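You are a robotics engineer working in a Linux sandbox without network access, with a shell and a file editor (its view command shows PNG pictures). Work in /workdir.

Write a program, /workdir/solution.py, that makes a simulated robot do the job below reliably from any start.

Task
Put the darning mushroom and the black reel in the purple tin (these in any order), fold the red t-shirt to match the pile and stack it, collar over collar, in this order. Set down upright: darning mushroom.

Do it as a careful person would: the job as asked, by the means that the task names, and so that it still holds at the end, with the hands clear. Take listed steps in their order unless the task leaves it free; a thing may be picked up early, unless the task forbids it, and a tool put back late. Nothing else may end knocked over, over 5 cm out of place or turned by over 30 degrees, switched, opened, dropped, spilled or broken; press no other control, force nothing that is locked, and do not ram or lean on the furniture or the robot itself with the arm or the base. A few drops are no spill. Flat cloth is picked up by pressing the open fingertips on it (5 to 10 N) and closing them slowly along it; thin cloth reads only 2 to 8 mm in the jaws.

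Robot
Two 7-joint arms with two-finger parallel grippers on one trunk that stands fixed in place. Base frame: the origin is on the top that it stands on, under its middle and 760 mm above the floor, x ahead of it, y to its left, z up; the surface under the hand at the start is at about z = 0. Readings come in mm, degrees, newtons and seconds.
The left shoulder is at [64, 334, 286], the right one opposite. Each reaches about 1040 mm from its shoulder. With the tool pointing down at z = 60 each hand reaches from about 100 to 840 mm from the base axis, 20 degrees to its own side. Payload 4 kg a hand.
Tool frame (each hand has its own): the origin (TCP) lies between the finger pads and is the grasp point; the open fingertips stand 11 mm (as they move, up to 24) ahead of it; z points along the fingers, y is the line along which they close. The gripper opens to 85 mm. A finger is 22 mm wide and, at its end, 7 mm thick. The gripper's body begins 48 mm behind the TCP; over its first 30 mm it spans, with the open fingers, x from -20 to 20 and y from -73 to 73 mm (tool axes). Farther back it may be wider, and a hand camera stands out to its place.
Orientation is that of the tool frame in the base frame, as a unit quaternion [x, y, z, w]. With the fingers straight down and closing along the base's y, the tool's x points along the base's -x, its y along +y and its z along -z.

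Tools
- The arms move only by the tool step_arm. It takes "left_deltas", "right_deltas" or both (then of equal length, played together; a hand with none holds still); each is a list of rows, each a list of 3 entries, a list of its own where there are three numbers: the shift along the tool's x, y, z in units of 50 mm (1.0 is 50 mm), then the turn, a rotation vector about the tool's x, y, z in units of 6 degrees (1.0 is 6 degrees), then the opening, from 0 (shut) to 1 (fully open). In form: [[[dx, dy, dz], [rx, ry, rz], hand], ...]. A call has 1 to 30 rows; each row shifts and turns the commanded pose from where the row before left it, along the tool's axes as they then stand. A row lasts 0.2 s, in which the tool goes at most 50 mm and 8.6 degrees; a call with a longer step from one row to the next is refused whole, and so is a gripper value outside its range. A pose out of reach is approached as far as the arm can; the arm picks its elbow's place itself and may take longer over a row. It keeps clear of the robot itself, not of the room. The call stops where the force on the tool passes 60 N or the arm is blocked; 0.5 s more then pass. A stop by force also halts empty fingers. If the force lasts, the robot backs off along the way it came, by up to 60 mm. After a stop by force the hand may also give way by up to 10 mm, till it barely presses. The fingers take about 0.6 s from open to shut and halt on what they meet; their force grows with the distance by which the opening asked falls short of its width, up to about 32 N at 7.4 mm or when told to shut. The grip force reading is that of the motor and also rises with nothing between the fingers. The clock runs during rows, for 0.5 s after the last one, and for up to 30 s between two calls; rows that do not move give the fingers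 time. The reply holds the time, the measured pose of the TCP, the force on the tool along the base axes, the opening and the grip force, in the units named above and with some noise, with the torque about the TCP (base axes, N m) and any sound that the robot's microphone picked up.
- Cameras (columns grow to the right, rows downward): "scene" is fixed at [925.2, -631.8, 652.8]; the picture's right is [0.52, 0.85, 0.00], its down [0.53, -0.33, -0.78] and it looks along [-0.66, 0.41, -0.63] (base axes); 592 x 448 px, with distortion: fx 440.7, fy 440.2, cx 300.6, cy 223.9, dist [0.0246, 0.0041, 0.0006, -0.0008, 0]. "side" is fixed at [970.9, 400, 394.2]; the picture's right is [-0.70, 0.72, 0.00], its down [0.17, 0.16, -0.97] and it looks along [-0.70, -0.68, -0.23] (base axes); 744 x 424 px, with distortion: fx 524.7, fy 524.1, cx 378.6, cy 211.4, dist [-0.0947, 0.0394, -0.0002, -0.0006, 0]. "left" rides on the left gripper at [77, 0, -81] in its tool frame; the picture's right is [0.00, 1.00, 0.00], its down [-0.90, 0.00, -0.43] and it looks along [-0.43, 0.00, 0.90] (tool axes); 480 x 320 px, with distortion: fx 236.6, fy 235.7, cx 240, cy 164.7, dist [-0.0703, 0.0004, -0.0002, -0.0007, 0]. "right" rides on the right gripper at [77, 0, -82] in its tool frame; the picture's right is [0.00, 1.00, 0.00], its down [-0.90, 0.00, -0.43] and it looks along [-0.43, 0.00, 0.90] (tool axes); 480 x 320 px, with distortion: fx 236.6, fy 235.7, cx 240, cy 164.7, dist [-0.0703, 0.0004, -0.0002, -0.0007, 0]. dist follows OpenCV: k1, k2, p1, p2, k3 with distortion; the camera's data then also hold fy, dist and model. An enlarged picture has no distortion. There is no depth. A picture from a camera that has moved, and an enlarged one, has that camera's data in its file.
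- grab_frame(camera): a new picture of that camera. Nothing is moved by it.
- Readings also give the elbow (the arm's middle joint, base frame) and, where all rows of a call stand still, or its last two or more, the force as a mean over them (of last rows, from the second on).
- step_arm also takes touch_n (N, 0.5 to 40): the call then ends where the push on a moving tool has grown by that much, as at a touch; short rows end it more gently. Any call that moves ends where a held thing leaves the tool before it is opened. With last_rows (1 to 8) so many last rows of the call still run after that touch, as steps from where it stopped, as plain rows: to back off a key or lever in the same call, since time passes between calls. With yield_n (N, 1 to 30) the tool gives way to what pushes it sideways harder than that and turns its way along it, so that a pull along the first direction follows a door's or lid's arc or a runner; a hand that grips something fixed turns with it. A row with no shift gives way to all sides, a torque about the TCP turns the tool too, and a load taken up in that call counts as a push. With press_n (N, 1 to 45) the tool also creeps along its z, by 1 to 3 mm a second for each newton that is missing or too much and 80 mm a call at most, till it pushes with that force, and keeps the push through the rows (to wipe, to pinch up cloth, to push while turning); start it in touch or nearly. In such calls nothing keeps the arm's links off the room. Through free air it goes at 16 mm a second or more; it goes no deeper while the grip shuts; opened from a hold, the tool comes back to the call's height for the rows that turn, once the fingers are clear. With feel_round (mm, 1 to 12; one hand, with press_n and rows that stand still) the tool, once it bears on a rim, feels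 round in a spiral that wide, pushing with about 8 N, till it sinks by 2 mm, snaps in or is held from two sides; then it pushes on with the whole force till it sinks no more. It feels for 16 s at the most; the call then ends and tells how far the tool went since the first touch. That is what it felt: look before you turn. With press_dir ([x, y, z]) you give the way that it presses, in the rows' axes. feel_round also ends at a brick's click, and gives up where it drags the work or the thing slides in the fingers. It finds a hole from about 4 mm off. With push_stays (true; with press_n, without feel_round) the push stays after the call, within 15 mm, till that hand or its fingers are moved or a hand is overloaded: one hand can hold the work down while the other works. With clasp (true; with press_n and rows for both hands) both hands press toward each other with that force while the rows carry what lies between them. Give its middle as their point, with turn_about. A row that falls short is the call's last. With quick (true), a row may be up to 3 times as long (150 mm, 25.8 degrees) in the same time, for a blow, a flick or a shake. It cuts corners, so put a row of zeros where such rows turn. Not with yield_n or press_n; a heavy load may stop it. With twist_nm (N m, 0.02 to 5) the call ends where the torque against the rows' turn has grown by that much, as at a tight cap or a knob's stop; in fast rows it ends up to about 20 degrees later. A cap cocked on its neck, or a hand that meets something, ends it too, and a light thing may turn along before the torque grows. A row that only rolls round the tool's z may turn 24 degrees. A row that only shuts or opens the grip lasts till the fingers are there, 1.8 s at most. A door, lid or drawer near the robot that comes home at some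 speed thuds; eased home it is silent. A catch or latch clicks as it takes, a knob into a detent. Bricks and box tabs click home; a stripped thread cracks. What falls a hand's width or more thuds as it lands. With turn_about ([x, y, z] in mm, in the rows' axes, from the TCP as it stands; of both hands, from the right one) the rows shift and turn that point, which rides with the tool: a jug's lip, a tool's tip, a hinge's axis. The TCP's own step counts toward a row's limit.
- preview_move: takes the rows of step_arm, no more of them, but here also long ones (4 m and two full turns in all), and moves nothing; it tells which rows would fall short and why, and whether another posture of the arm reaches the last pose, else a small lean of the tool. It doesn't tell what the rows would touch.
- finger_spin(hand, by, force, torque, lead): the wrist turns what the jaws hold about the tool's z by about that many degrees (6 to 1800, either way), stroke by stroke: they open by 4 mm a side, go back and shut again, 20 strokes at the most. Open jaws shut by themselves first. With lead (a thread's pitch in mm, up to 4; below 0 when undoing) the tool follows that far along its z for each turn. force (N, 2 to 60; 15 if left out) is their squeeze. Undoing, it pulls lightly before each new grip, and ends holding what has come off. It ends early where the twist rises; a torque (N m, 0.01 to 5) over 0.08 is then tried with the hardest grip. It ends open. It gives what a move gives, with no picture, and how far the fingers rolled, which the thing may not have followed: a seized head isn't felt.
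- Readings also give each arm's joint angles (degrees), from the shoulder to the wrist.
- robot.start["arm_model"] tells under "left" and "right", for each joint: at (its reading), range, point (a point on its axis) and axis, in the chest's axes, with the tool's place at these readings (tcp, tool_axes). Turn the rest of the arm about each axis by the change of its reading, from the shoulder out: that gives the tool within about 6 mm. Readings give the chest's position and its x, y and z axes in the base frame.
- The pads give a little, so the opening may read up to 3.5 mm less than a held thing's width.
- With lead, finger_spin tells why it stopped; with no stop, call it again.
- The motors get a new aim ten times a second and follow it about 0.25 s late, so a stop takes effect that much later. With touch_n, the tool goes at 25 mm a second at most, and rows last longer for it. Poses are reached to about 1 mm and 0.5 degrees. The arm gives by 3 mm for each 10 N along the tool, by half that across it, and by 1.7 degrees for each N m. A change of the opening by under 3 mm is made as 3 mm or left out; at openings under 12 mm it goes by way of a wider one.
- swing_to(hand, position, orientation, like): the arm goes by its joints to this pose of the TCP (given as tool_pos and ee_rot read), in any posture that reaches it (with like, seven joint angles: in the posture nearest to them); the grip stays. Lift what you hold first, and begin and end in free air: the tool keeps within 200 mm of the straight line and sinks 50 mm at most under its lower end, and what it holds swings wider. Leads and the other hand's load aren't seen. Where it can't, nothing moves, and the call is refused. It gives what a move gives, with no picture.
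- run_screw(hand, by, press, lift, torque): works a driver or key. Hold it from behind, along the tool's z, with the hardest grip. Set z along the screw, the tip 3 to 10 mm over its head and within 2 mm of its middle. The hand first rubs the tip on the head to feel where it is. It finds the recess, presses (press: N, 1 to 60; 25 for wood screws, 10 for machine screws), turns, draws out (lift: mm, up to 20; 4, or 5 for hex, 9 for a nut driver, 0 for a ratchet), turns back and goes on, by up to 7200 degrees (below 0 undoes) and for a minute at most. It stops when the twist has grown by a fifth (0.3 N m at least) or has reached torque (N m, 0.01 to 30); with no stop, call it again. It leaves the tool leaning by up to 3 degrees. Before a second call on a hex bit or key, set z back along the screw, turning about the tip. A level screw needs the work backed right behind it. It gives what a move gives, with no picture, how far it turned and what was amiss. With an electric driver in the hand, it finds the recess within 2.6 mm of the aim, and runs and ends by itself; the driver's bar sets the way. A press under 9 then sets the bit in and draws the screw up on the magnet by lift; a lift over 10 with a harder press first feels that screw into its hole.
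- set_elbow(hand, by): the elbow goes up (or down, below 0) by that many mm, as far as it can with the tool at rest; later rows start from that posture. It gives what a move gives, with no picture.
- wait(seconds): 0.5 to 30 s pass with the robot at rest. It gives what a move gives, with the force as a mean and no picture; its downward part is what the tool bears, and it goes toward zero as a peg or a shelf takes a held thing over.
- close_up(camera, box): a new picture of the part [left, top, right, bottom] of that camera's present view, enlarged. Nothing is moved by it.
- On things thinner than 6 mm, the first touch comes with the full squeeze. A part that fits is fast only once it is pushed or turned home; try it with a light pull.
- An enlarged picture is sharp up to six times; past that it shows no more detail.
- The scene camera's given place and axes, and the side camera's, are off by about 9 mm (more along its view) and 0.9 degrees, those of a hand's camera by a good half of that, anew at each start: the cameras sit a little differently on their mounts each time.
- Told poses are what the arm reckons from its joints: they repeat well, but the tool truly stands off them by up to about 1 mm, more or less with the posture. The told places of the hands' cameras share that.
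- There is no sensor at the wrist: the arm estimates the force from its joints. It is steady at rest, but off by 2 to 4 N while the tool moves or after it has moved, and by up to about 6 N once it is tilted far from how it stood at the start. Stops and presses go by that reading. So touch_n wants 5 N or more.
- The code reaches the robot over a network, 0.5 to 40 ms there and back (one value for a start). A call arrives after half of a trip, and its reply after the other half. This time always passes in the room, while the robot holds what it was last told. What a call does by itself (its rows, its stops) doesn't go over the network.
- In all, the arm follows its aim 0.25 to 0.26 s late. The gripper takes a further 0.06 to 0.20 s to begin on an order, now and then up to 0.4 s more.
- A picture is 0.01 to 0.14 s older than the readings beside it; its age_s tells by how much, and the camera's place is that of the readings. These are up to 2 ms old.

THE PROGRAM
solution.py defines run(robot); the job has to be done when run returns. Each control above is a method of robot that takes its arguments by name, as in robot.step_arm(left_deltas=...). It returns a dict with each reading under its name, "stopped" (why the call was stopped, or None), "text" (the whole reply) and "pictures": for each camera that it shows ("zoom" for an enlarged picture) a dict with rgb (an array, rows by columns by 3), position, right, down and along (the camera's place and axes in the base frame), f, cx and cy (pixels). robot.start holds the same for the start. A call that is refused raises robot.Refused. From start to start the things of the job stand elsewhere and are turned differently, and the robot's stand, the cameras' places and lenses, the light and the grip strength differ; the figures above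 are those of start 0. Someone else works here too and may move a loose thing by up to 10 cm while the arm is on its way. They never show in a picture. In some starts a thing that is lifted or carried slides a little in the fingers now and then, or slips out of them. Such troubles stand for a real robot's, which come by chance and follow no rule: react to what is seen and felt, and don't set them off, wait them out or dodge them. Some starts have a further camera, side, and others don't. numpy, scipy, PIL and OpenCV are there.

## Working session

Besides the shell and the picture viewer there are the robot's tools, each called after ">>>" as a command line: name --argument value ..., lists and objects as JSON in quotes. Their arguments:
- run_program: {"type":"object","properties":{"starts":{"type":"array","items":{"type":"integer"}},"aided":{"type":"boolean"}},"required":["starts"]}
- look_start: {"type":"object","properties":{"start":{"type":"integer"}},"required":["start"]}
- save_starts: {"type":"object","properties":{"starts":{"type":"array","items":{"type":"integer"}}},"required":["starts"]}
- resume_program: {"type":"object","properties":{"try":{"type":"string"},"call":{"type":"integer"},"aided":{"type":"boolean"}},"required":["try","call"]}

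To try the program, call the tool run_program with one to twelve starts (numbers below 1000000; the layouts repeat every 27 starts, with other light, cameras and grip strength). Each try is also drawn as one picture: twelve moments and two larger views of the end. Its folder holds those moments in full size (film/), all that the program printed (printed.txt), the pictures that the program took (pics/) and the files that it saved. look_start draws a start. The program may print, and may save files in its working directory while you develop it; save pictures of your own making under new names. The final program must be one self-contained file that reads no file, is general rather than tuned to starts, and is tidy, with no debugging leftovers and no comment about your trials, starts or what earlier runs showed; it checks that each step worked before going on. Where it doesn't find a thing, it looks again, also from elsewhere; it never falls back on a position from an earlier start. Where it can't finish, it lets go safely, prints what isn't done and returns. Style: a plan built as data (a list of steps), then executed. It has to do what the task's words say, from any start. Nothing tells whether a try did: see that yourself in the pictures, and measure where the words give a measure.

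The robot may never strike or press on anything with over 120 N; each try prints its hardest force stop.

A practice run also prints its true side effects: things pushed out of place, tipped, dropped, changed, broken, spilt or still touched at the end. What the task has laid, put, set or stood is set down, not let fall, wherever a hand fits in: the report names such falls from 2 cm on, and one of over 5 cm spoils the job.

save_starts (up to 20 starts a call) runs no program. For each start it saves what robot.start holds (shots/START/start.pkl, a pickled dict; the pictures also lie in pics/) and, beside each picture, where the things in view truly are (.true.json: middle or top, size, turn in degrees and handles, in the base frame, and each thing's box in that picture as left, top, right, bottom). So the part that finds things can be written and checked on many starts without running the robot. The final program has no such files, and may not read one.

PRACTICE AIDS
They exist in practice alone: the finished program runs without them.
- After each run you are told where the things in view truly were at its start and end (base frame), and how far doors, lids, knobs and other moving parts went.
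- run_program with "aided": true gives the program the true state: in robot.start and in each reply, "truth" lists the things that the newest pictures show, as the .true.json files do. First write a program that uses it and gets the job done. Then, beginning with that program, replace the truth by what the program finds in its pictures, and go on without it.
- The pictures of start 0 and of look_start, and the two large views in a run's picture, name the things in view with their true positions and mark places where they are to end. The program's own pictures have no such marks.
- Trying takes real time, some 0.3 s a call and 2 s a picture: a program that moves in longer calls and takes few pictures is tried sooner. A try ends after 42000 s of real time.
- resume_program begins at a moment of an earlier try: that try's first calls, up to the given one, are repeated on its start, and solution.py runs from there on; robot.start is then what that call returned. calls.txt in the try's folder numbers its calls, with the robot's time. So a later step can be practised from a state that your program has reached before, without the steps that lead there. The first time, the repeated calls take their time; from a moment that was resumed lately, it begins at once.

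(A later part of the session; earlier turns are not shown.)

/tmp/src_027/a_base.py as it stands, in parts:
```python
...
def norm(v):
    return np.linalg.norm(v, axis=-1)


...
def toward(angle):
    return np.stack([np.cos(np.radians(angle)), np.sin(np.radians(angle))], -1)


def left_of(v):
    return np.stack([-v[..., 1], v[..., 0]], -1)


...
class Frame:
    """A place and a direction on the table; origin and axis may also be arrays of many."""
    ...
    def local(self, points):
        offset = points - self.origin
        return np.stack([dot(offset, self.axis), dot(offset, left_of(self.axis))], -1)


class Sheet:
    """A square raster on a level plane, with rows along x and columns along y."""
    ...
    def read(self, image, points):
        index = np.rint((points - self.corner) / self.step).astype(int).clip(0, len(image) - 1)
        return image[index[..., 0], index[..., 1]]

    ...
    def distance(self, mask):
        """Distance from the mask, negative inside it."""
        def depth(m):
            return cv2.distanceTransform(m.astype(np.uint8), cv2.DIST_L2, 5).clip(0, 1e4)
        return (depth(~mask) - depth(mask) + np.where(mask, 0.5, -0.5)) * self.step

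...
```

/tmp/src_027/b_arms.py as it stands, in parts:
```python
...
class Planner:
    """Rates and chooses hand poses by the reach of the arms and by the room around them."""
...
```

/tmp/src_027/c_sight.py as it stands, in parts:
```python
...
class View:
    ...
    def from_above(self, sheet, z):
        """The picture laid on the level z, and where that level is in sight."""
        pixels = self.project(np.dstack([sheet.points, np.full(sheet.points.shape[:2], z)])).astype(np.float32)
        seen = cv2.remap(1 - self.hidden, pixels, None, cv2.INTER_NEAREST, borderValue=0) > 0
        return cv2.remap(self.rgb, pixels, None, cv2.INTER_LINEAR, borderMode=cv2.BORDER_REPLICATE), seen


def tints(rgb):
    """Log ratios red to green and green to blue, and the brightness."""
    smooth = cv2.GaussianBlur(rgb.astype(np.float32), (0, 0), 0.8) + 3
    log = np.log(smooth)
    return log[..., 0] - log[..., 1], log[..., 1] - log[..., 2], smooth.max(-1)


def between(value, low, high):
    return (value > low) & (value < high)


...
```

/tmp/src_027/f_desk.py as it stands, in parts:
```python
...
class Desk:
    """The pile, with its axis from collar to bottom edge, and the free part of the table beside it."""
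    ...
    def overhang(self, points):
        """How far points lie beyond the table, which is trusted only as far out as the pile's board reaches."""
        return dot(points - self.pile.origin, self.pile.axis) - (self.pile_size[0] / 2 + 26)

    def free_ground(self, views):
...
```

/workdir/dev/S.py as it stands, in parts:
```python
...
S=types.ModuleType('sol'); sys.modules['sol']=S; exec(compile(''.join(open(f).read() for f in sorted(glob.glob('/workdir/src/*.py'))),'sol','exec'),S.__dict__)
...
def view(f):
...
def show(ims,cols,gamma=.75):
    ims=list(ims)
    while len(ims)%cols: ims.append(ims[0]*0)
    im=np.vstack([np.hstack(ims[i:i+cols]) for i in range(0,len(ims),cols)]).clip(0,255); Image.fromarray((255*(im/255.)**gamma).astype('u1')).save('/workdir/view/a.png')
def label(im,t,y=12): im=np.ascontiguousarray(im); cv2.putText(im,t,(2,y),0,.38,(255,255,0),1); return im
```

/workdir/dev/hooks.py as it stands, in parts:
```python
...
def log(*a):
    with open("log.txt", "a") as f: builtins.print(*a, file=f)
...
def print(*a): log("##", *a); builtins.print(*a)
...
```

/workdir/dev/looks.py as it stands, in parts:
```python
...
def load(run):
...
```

View /workdir/view/a.png

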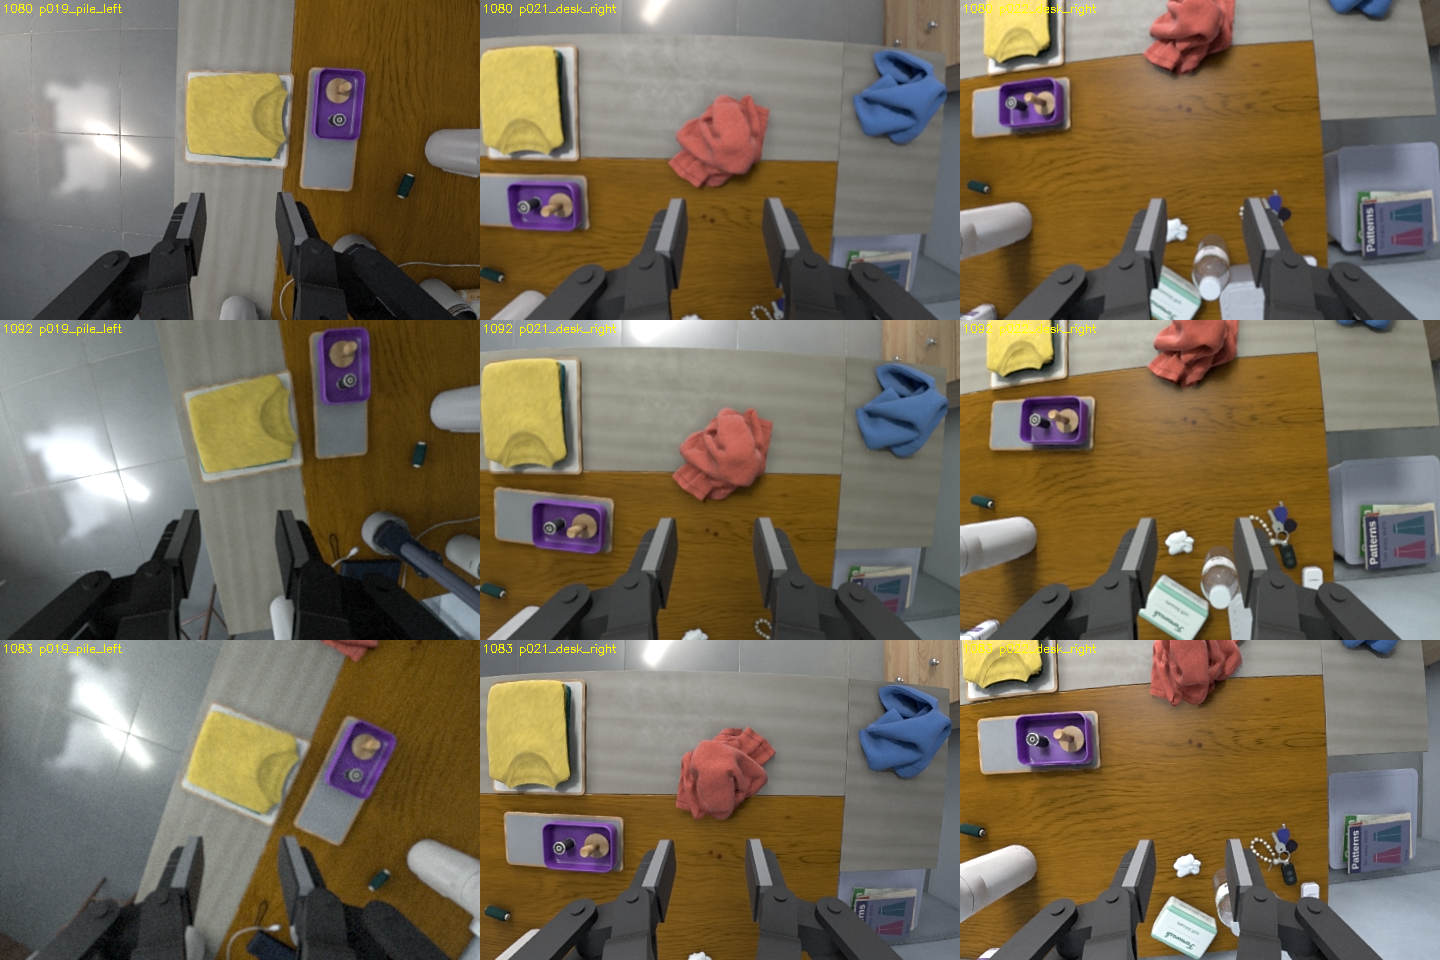

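```bash
cd /workdir; cat > /tmp/t5.py <<'E'
import sys,re,glob,pickle; sys.path.insert(0,'/workdir/dev')
from S import *
ims=[]
Y0,W0=float(sys.argv[1]),float(sys.argv[2])
def tops(rgb):
    warm, yellow, bright = S.tints(rgb)
    wood = S.between(warm, W0, 0.8) & (yellow > Y0)
    return wood, S.between(warm, -0.1, 0.22) & S.between(yellow, -0.12, 0.36) & (bright > 0.45 * np.median(bright))
if Y0: S.table_tops=tops
for r in sorted(glob.glob('runs/027_start*')):
    s=int(r[-4:]); N=pickle.load(open(r+'/desk.note','rb')); sh=S.Sheet(N['corner']+800,800,4.); pile=S.Frame(*N['pile'])
    fs=sorted(glob.glob(r+'/p0[0-3]*_desk_[lr]*.pkl'))[-2:]; fp=[f for f in sorted(glob.glob(r+'/p0[0-3]*_pile_[lr]*.pkl'))][-1:]
    V=[view(f) for f in fp+fs]
    d=S.Desk.__new__(S.Desk); d.pile,d.pile_size,d.sheet=pile,N['size'],sh
    tin=[t for v in V for t in v.p['truth'] if t['name']=='purple tin'][0]
    d.tin=types.SimpleNamespace(frame=S.Frame(np.array(tin['centre'][:2]),S.toward(tin['yaw']))); d.eyes=types.SimpleNamespace(planner=S.Planner(pickle.load(open(f'shots/{s%27}/start.pkl','rb'))))
    free=d.free_ground(V); cl=sh.distance(~free & (d.overhang(sh.points) < -10))
    X,Y=np.meshgrid(np.arange(-300,600,3.),np.arange(-700,500,3.),indexing='ij'); pts=pile.origin+(X-404)[...,None]*pile.axis+(Y-280)[...,None]*S.left_of(pile.axis)
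    rgb=np.zeros(sh.points.shape[:2]+(3,),'f4')
    for v in V: a,seen=v.from_above(sh,0); rgb[seen]=a[seen]
    im=np.dstack([sh.read(rgb[...,k],pts) for k in range(3)]); c=sh.read(cl,pts); im*=min(2,110/np.median(im[c>0].max(-1))); im[abs(c)<3]=(0,255,0)
    ims.append(label(im.clip(0,255).astype('u1'),str(s)))
    if s in (1080,1092):
        w,y,b=S.tints(V[2].from_above(sh,0)[0]); m=(np.linalg.norm(pile.local(sh.points)+[404,280]-[130,-20],axis=-1)<90); print(s,np.percentile(w[m],[1,10,50]).round(2),np.percentile(y[m],[1,10,50]).round(2))
show(ims,4,.8)
E
python3 /tmp/t5.py 0 0
```

```text
Traceback (most recent call last):
  File "/tmp/t5.py", line 16, in <module>
    d.tin=types.SimpleNamespace(frame=S.Frame(np.array(tin['centre'][:2]),S.toward(tin['yaw']))); d.eyes=types.SimpleNamespace(planner=S.Planner(pickle.load(open(f'shots/{s%27}/start.pkl','rb'))))
                                                       ~~~^^^^^^^^^^
KeyError: 'centre'
```

View /workdir/view/a.png

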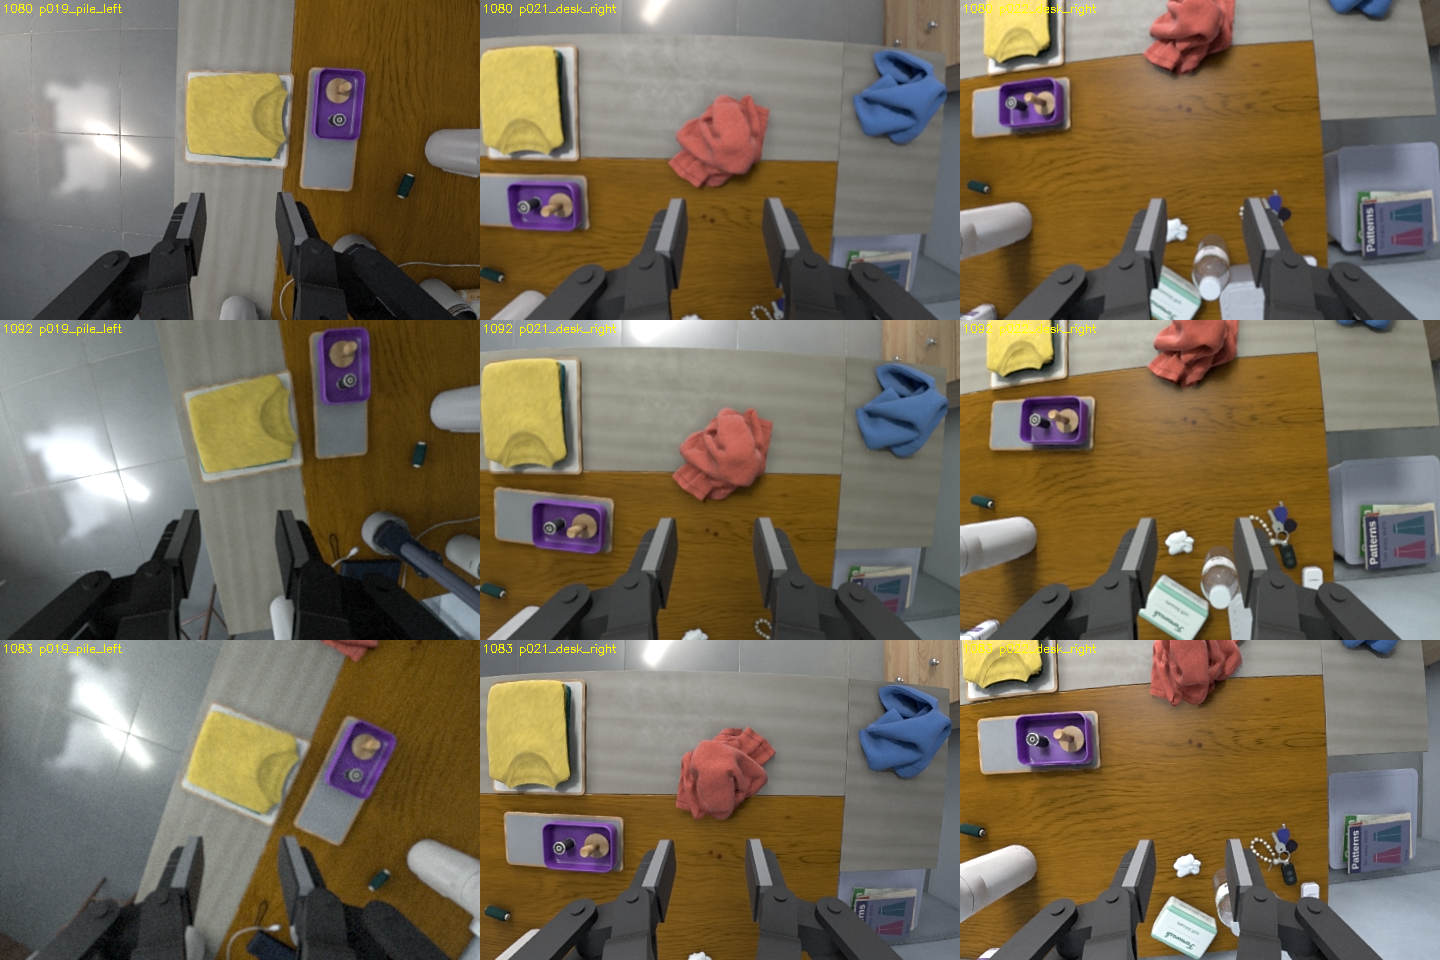

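```bash
cd /workdir; sed -i "s/if t\['name'\]=='purple tin'\]/if t['name']=='purple tin' and 'centre' in t]/" /tmp/t5.py; python3 /tmp/t5.py 0 0
```

```text
Traceback (most recent call last):
  File "/tmp/t5.py", line 15, in <module>
    tin=[t for v in V for t in v.p['truth'] if t['name']=='purple tin' and 'centre' in t][0]
        ~~~~~~~~~~~~~~~~~~~~~~~~~~~~~~~~~~~~~~~~~~~~~~~~~~~~~~~~~~~~~~~~~~~~~~~~~~~~~~~~~^^^
IndexError: list index out of range
```

View /workdir/view/a.png

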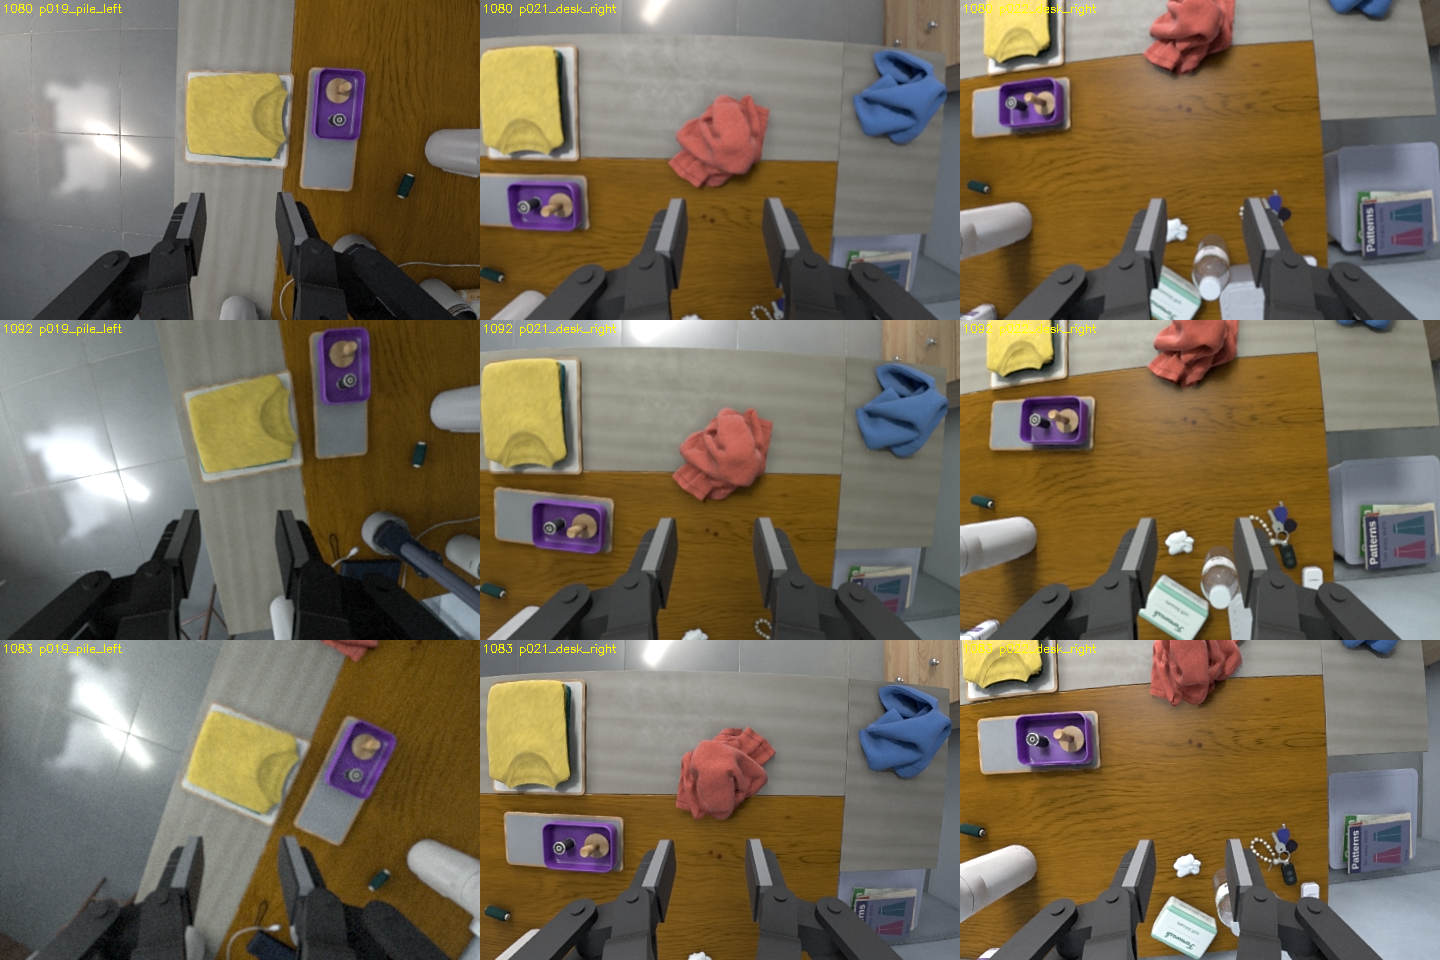

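```bash
cd /workdir; python3 - <<'E'
s=open('/tmp/t5.py').read()
s=s.replace("""    tin=[t for v in V for t in v.p['truth'] if t['name']=='purple tin' and 'centre' in t][0]\n""","""    m=re.match(r'TIN \\S+ (\\[.*?\\]) (-?\\d+)',[l for l in open(r+'/log.txt') if l.startswith('TIN')][-1]); tin=dict(centre=eval(m[1]),yaw=int(m[2]))\n""")
open('/tmp/t5.py','w').write(s)
E
python3 /tmp/t5.py 0 0 && echo drawn
```

```text
1080 [0.23 0.26 0.32] [0.23 0.3  0.51]
1092 [0.32 0.35 0.4 ] [0.37 0.45 0.67]
drawn
```

View /workdir/view/a.png

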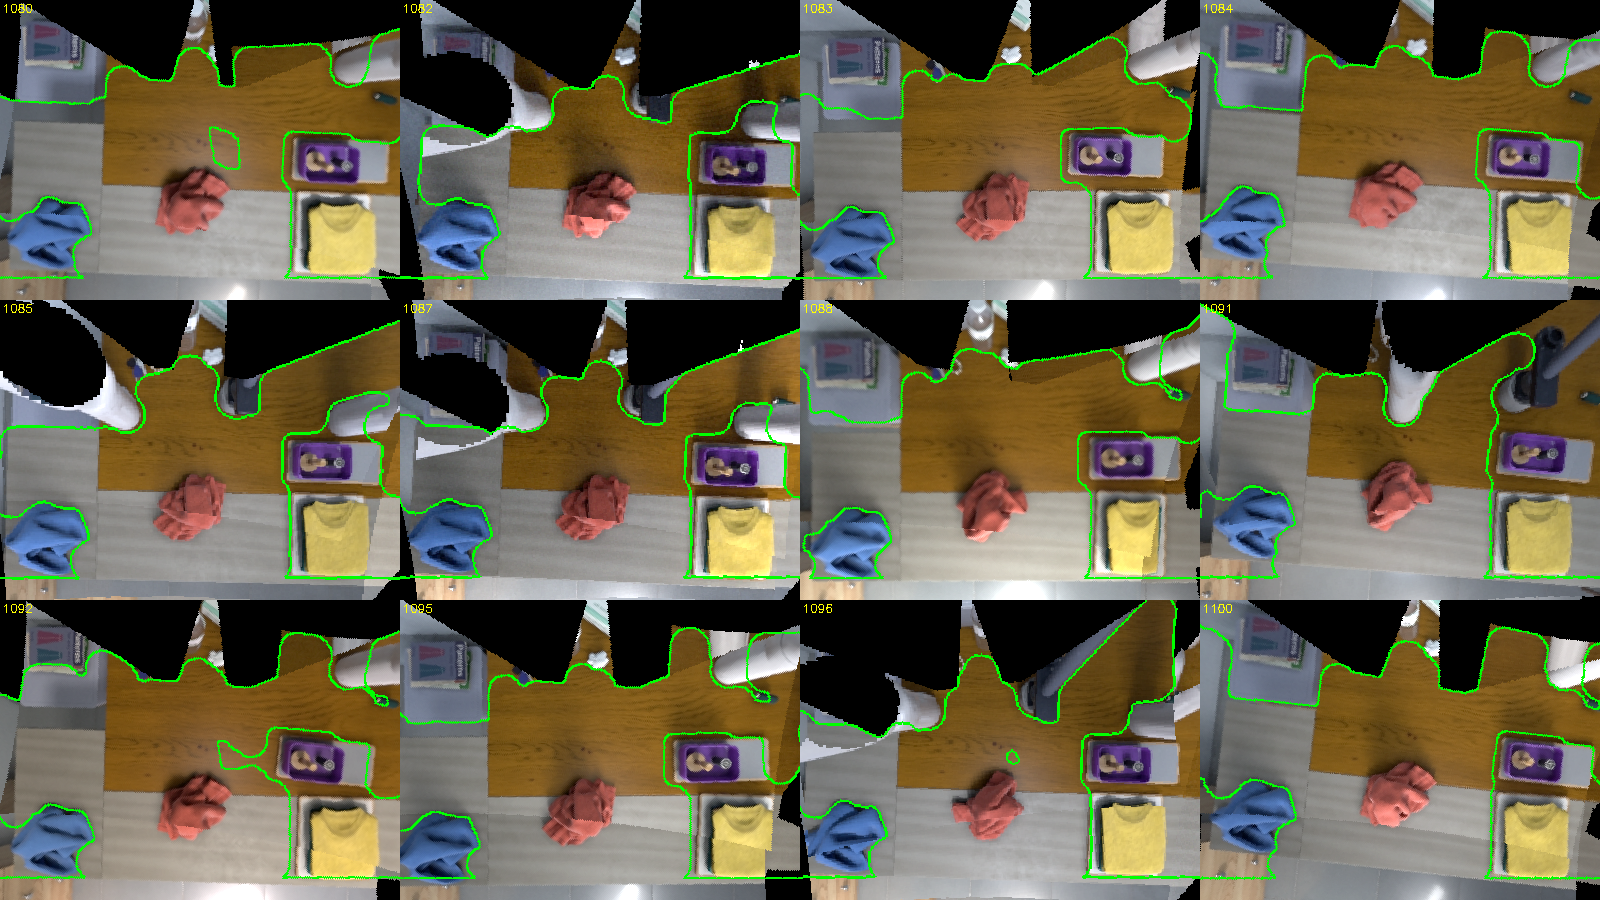

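```bash
cd /workdir; python3 /tmp/t5.py 0.2 0.2 && echo drawn
```

```text
1080 [0.23 0.26 0.32] [0.23 0.3  0.51]
1092 [0.32 0.35 0.4 ] [0.37 0.45 0.67]
drawn
```

View /workdir/view/a.png

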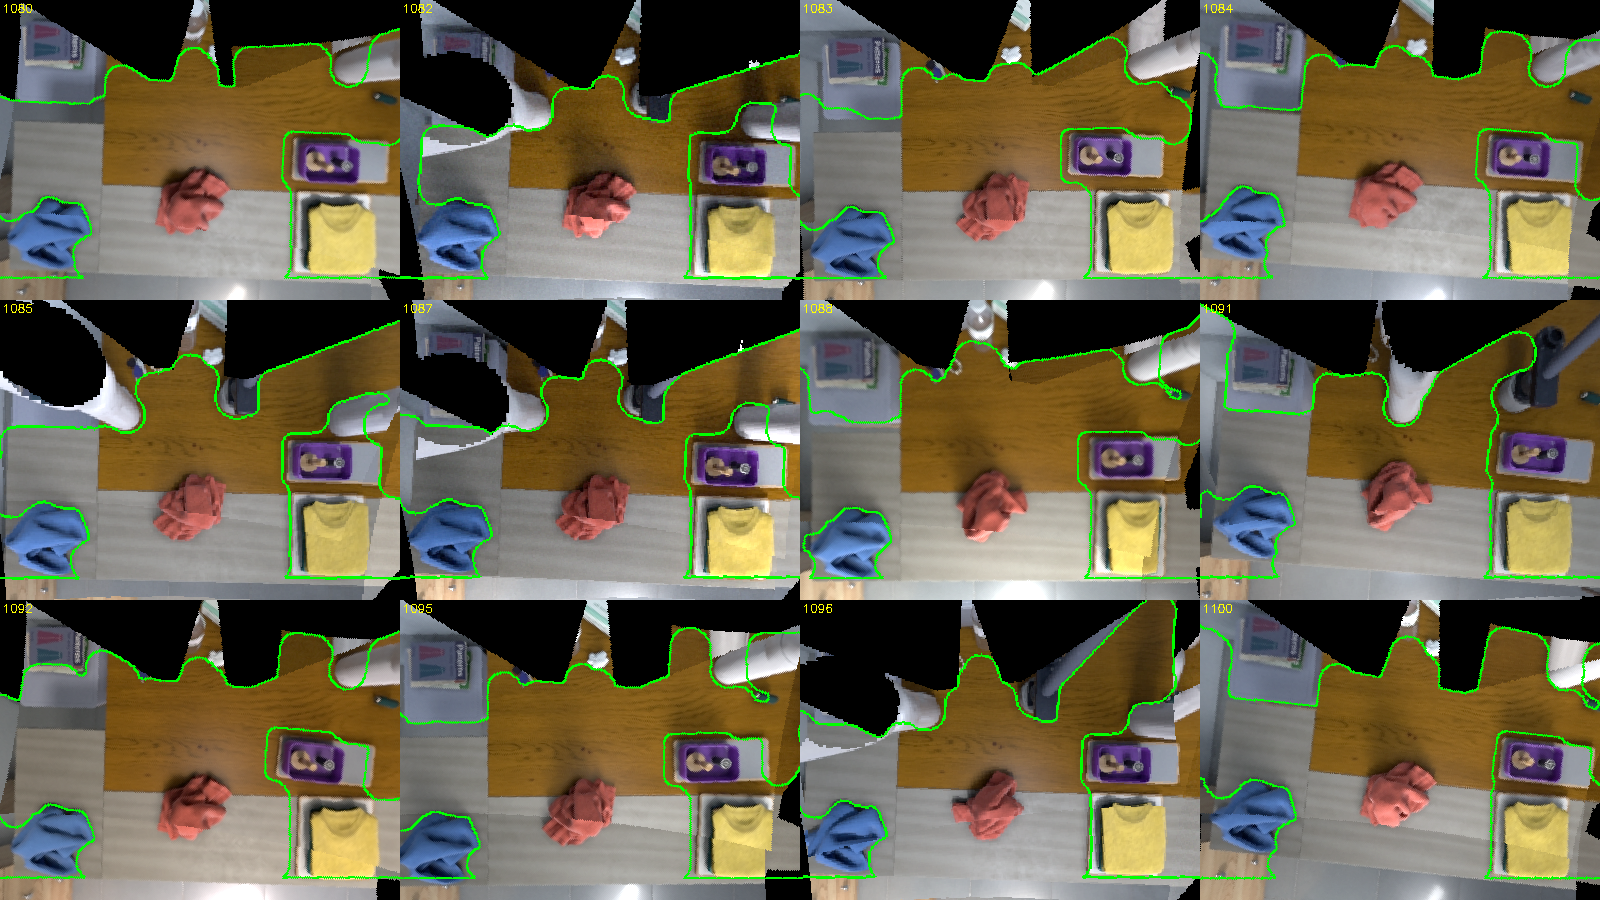

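```bash
cd /workdir; echo 1085; awk '/^STEP stack/{c++} c>=1' runs/027_start1085/log.txt | head -48 | cut -c1-260; for s in 1091 1083; do echo == $s; grep -B7 -A1 '^##' runs/027_start$s/log.txt | cut -c1-330; done
```

```text
1085
STEP stack
  . pile t=768.0 swing [23s] l [406 332 279 -83 1 -13] F[-1 1 0] g39.9 j[-19 7 -6 102 -13 73 99] like[-13 7 0 102 0 73 96]
NECK p178_pile_zleft.pkl 0.017 true face 
NECK p178_pile_zleft.pkl 0.096 true face 
  . look t=774.1 swing [18s] r [199 -108 256 -44 9 -9] F[1 -2 1] g30.0 j[58 0 -14 113 12 73 -121] like[73 0 0 114 0 73 -117]
  . look t=775.0 n1 [2s] r [199 -108 256 -44 9 -9] F[1 -2 1] g39.9 j[58 0 -14 113 12 73 -121] 
LOOK p179_look_right.pkl t=775.0 wall=14823 spread 0.27 truth [[234, -247, 9], [165, -141, 12], [215, -129, 5], [223, -158, 6], [173, -226, 2]] 0.28 37.0
FOLDED 225 [[88, -99], [310, 101]] pile [[-308, -549], [-44, -285]] area 400 ridges 0.31
   -> [105, -302] 48 [[88, -98], [310, 101]] fill 0.9
CHOSE cost 15.1 span 0 left [147, -144] in 48 -> [337, 366, 74] right [245, -232] in 60 -> [341, 224, 76] stroke -178 cpu 0.7
  . ready t=784.1 swing [25s] r [246 -232 181 -30 -14 56] F[0 2 0] g40.3 j[-46 30 -15 131 -32 69 26] like[-35 29 0 132 0 73 5]
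  . ready t=791.6 swing [21s] l [117 -163 180 -42 -16 16] F[0 3 -2] g39.9 j[74 46 -5 61 -9 93 -34] like[76 46 0 60 0 94 -34]
  . ready t=792.7 n3 [3s] l [117 -163 68 -42 -9 17] F[-1 1 0] g68.8 j[78 52 -2 70 -4 77 -36] | r [245 -231 90 -30 -14 56] F[1 3 0] g68.0 j[-45 47 -14 133 -34 53 35] 
  PREVIEW 24 every row is in reach
PINCH {'left': (7, 6.2)}
CORR p180_pinch_left.pkl [-3, 7]
  . pinch t=794.1 n2 [3s] l [113 -155 30 -42 -10 17] F[-1 1 0] g68.8 j[78 54 -3 73 -4 71 -36] 
  . pinch t=796.3 n8 [59s] l [114 -157 2 -42 -12 13] F[-2 2 3] g69.2 j[75 54 -5 78 -6 63 -32] 
  ! stopped in row 8 (left hand): the force on the tool changed by as much as was asked; the commanded pose now lies on the row's line, as far along as the tool got
  . pinch t=797.7 n4 [49s] l [113 -156 0 -42 -9 18] F[0 1 7] g69.5 j[79 57 -2 72 -4 70 -36] 
SEAT {'left': [7.2, -0.8]}
  . pinch t=801.6 n14 [144s] l [132 -134 4 -42 -6 21] F[-1 0 1] g1.9 j[87 57 15 74 -14 73 -28] 
  . pinch t=805.0 n1 [109s] l [136 -132 7 -42 -3 23] F[0 0 2] g17.9 j[60 67 -46 70 38 84 -65] 
  . pinch t=806.0 n2 [31s] l [117 -152 12 -42 -9 17] F[-1 0 -1] g68.4 j[57 66 -50 73 36 76 -64] 
  . pinch t=807.6 n4 [46s] l [117 -152 -1 -42 -12 13] F[-1 1 4] g68.8 j[53 66 -51 78 36 70 -63] 
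  ! stopped in row 4 (left hand): the force on the tool changed by as much as was asked; the commanded pose now lies on the row's line, as far along as the tool got
  . pinch t=808.9 n4 [35s] l [115 -153 0 -43 -10 16] F[-3 2 10] g69.5 j[56 67 -49 74 36 75 -63] 
SEAT {'left': [4.3, 0.0]}
  . pinch t=812.2 n14 [91s] l [137 -130 5 -42 -3 23] F[-2 -4 6] g1.9 j[61 67 -45 70 37 83 -64] 
  . pinch t=813.6 n1 [53s] l [137 -131 6 -42 -3 23] F[0 0 2] g17.9 j[61 66 -45 70 37 83 -64] 
  . pinch t=814.5 n2 [36s] l [122 -146 9 -42 -9 17] F[-1 1 1] g67.6 j[56 65 -48 74 35 75 -63] 
  . pinch t=815.9 n4 [52s] l [120 -148 -1 -42 -13 12] F[-2 2 9] g68.8 j[52 65 -50 79 35 68 -62] 
  . pinch t=817.2 n4 [55s] l [119 -150 -1 -43 -11 15] F[-1 0 8] g68.8 j[55 65 -48 76 35 71 -62] 
SEAT {'left': [2.9, 0.2]}
  . pinch t=820.5 n14 [138s] l [141 -127 5 -42 -5 20] F[-2 -3 7] g1.9 j[57 65 -46 75 36 78 -64] 
  . pinch t=822.4 n1 [72s] l [141 -126 6 -42 -5 20] F[0 0 0] g17.5 j[57 65 -46 75 36 78 -64] 
  . pinch t=823.3 n2 [33s] l [125 -142 6 -42 -9 17] F[0 0 -1] g68.4 j[56 65 -48 75 35 74 -63] 
  trouble in pinch the cloth does not come into the fingers
  trouble in perform the cloth does not come into the fingers
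## stack the shirt on the pile: the cloth does not come into the fingers
  . recover t=824.7 n3 [30s] l [124 -144 111 -42 -10 16] F[-1 0 0] g68.4 j[55 57 -51 71 30 85 -61] 
  . recover t=825.4 n1 [2s] r [246 -231 110 -30 -14 56] F[1 2 -1] g68.0 j[-45 42 -14 133 -34 56 33] 
STEP stack
  . pile t=826.5 n2 [3s] l [125 -144 180 -42 -16 16] F[-2 0 0] g68.4 j[52 55 -56 64 24 94 -57] | r [245 -232 180 -30 -14 56] F[1 4 0] g68.0 j[-46 30 -14 131 -33 69 26] 
  . pile t=835.3 swing [24s] l [402 333 280 -83 2 -13] F[0 0 0] g68.4 j[-26 6 -14 102 -12 73 99] like[-13 6 0 102 0 73 96]
  . pile t=836.0 swing [2s] r [246 -231 180 -30 -14 56] F[0 3 -1] g68.0 j[-46 30 -14 131 -33 69 26] like[-35 29 0 131 0 73 5]
NECK p184_pile_zleft.pkl 0.016 true face 
NECK p184_pile_zleft.pkl 0.096 true face 
== 1091
  . pinch t=317.8 n9 [113s] l [128 -177 5 -1 -18 -12] F[0 1 6] g2.8 j[58 47 -16 102 -21 29 -50] | r [394 -150 3 0 -6 -14] F[0 3 7] g3.6 j[40 43 7 106 5 44 -38] 
TIPS shut left z[1.7, -0.4] cmd[-0.9, -2.9] pitch 12.7 lean -18 F6 g2.8 | right z[2.1, -0.5] cmd[-0.4, -2.7] pitch 14.3 lean -5 F7 g3.6
  . carry t=320.7 n10 [140s] l [122 -273 21 -1 -24 -8] F[0 -1 2] g2.8 j[67 56 -7 73 -24 54 -55] | r [393 -279 23 0 -6 0] F[0 -1 0] g3.2 j[7 34 -1 120 -1 32 -8] 
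  . letgo t=323.2 n11 [81s] l [121 -294 24 -1 -24 -8] F[-1 -1 2] g29.6 j[68 58 -7 68 -24 57 -57] | r [393 -303 25 0 -6 0] F[2 0 1] g30.4 j[3 33 -1 121 0 32 -4] 
  ! left hand out of reach, approached as far as the arm can: row 6 (row 6: the arm would meet the robot's body; short by 4.0 mm and 0.0 degrees)
  trouble in let_go a hand did not reach its pose
  trouble in perform a hand did not reach its pose
## fold in the shirt's left side: a hand did not reach its pose
  . recover t=324.3 n1 [37s] l [122 -294 24 -1 -24 -8] F[-1 0 0] g41.6 j[68 58 -7 67 -24 57 -57] 
--
  ! stops so far: 1
LOOK p116_look_left.pkl t=494.9 wall=9305 spread 0.57 truth [[143, -352, 14], [122, -286, 19], [431, -253, 25], [415, -338, 34], [538, -304, 2]] 0.57 37.0
STEP halve
  . look t=496.3 swing [5s] l [303 -223 240 -84 1 -22] F[0 -1 0] g41.6 j[56 28 -7 83 -8 49 26] like[61 27 0 83 0 50 23]
  ! stops so far: 1
LOOK p117_look_left.pkl t=496.3 wall=9311 spread 0.56 truth [[143, -352, 14], [122, -286, 19], [431, -253, 25], [415, -338, 34], [538, -304, 2]] 0.57 37.0
FOLDED 430 [[2, -106], [439, 108]] pile [[-333, -492], [105, -281]] area 842 ridges 0.51
## fold the shirt's upper half down: the folded shirt is not of the pile's size
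  . recover t=497.5 n1 [3s] r [440 -330 420 0 0 0] F[0 0 0] g41.6 j[-2 10 -2 71 0 100 0] 
--
  . carry t=884.8 n10 [108s] r [125 -383 21 -1 -48 0] F[1 -1 1] g3.6 j[-9 49 1 131 9 47 1] 
  ! stops so far: 1
  . letgo t=887.9 n11 [81s] r [125 -350 23 0 -48 0] F[1 0 1] g30.4 j[-5 49 -2 132 5 47 -2] 
  ! right hand out of reach, approached as far as the arm can: row 10 (row 10: the arm would meet the robot's body; short by 18.0 mm and 0.0 degrees)
  ! stops so far: 1
  trouble in let_go a hand did not reach its pose
  trouble in perform a hand did not reach its pose
## fold in the shirt's right side: a hand did not reach its pose
  . recover t=888.9 n1 [20s] l [413 -24 420 -45 0 -7] F[0 -2 1] g41.6 j[40 24 -3 52 -4 100 1] 
--
  ! stops so far: 1
SEAT {'left': [3.3, -3.0], 'right': [3.9, -0.5]}
  . pinch t=920.5 n14 [139s] l [544 -249 6 -88 -8 -20] F[-2 -1 3] g11.2 j[38 74 -12 33 -10 66 51] | r [487 -365 7 -90 -14 24] F[2 0 2] g4.0 j[-23 53 -7 88 -14 62 -63] 
  ! stops so far: 2
  ! stopped in row 14 (left hand): the arm was blocked (hand on something outside); the commanded pose is now the measured one
  trouble in pinch stopped in row 14 (left hand): the arm was blocked (hand on something outside); the commanded pose is now the measured one
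  trouble in perform stopped in row 14 (left hand): the arm was blocked (hand on something outside); the commanded pose is now the measured one
## fold the shirt's upper half down: stopped in row 14 (left hand): the arm was blocked (hand on something outside); the commanded pose is now the measured one
  . recover t=921.5 n2 [46s] l [544 -249 6 -88 -9 -21] F[-2 -4 6] g4.4 j[38 74 -13 33 -10 66 51] | r [487 -364 7 -90 -14 24] F[2 0 3] g4.4 j[-22 53 -7 88 -14 62 -63] 
== 1083
  . pinch t=441.4 n2 [5s] l [784 -158 37 -51 21 -30] F[-2 0 1] g39.9 j[25 72 -12 39 -10 38 32] | r [945 -361 38 -15 40 -14] F[0 0 0] g39.9 j[8 70 13 48 14 25 -34] 
  . pinch t=443.3 n7 [37s] l [784 -159 6 -51 23 -28] F[-1 0 5] g40.3 j[26 74 -10 41 -9 32 31] | r [946 -361 8 -15 41 -12] F[-2 0 5] g39.9 j[6 72 11 49 13 20 -33] 
  . pinch t=444.7 n4 [59s] l [784 -158 4 -51 18 -31] F[0 -1 2] g39.9 j[23 77 -15 36 -11 38 35] | r [946 -360 9 -16 39 -18] F[-1 -1 4] g39.9 j[11 75 18 44 14 28 -38] 
SEAT {'left': [1.5, -2.9], 'right': [2.3, 0.3]}
  . pinch t=447.0 n9 [118s] l [790 -152 6 -50 14 -37] F[20 8 1] g6.9 j[20 81 -20 27 -14 47 39] | r [941 -376 9 -15 37 -25] F[0 2 5] g2.6 j[14 77 23 40 16 34 -41] 
  trouble in pinch a hand did not reach its pose
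  trouble in perform a hand did not reach its pose
## spread the shirt face down: a hand did not reach its pose
  . recover t=448.8 n2 [97s] l [771 -169 8 -51 12 -38] F[-1 0 5] g2.6 j[21 81 -17 27 -18 48 40] | r [940 -378 9 -16 37 -25] F[-1 -1 4] g2.0 j[14 78 24 39 16 34 -41] 
```

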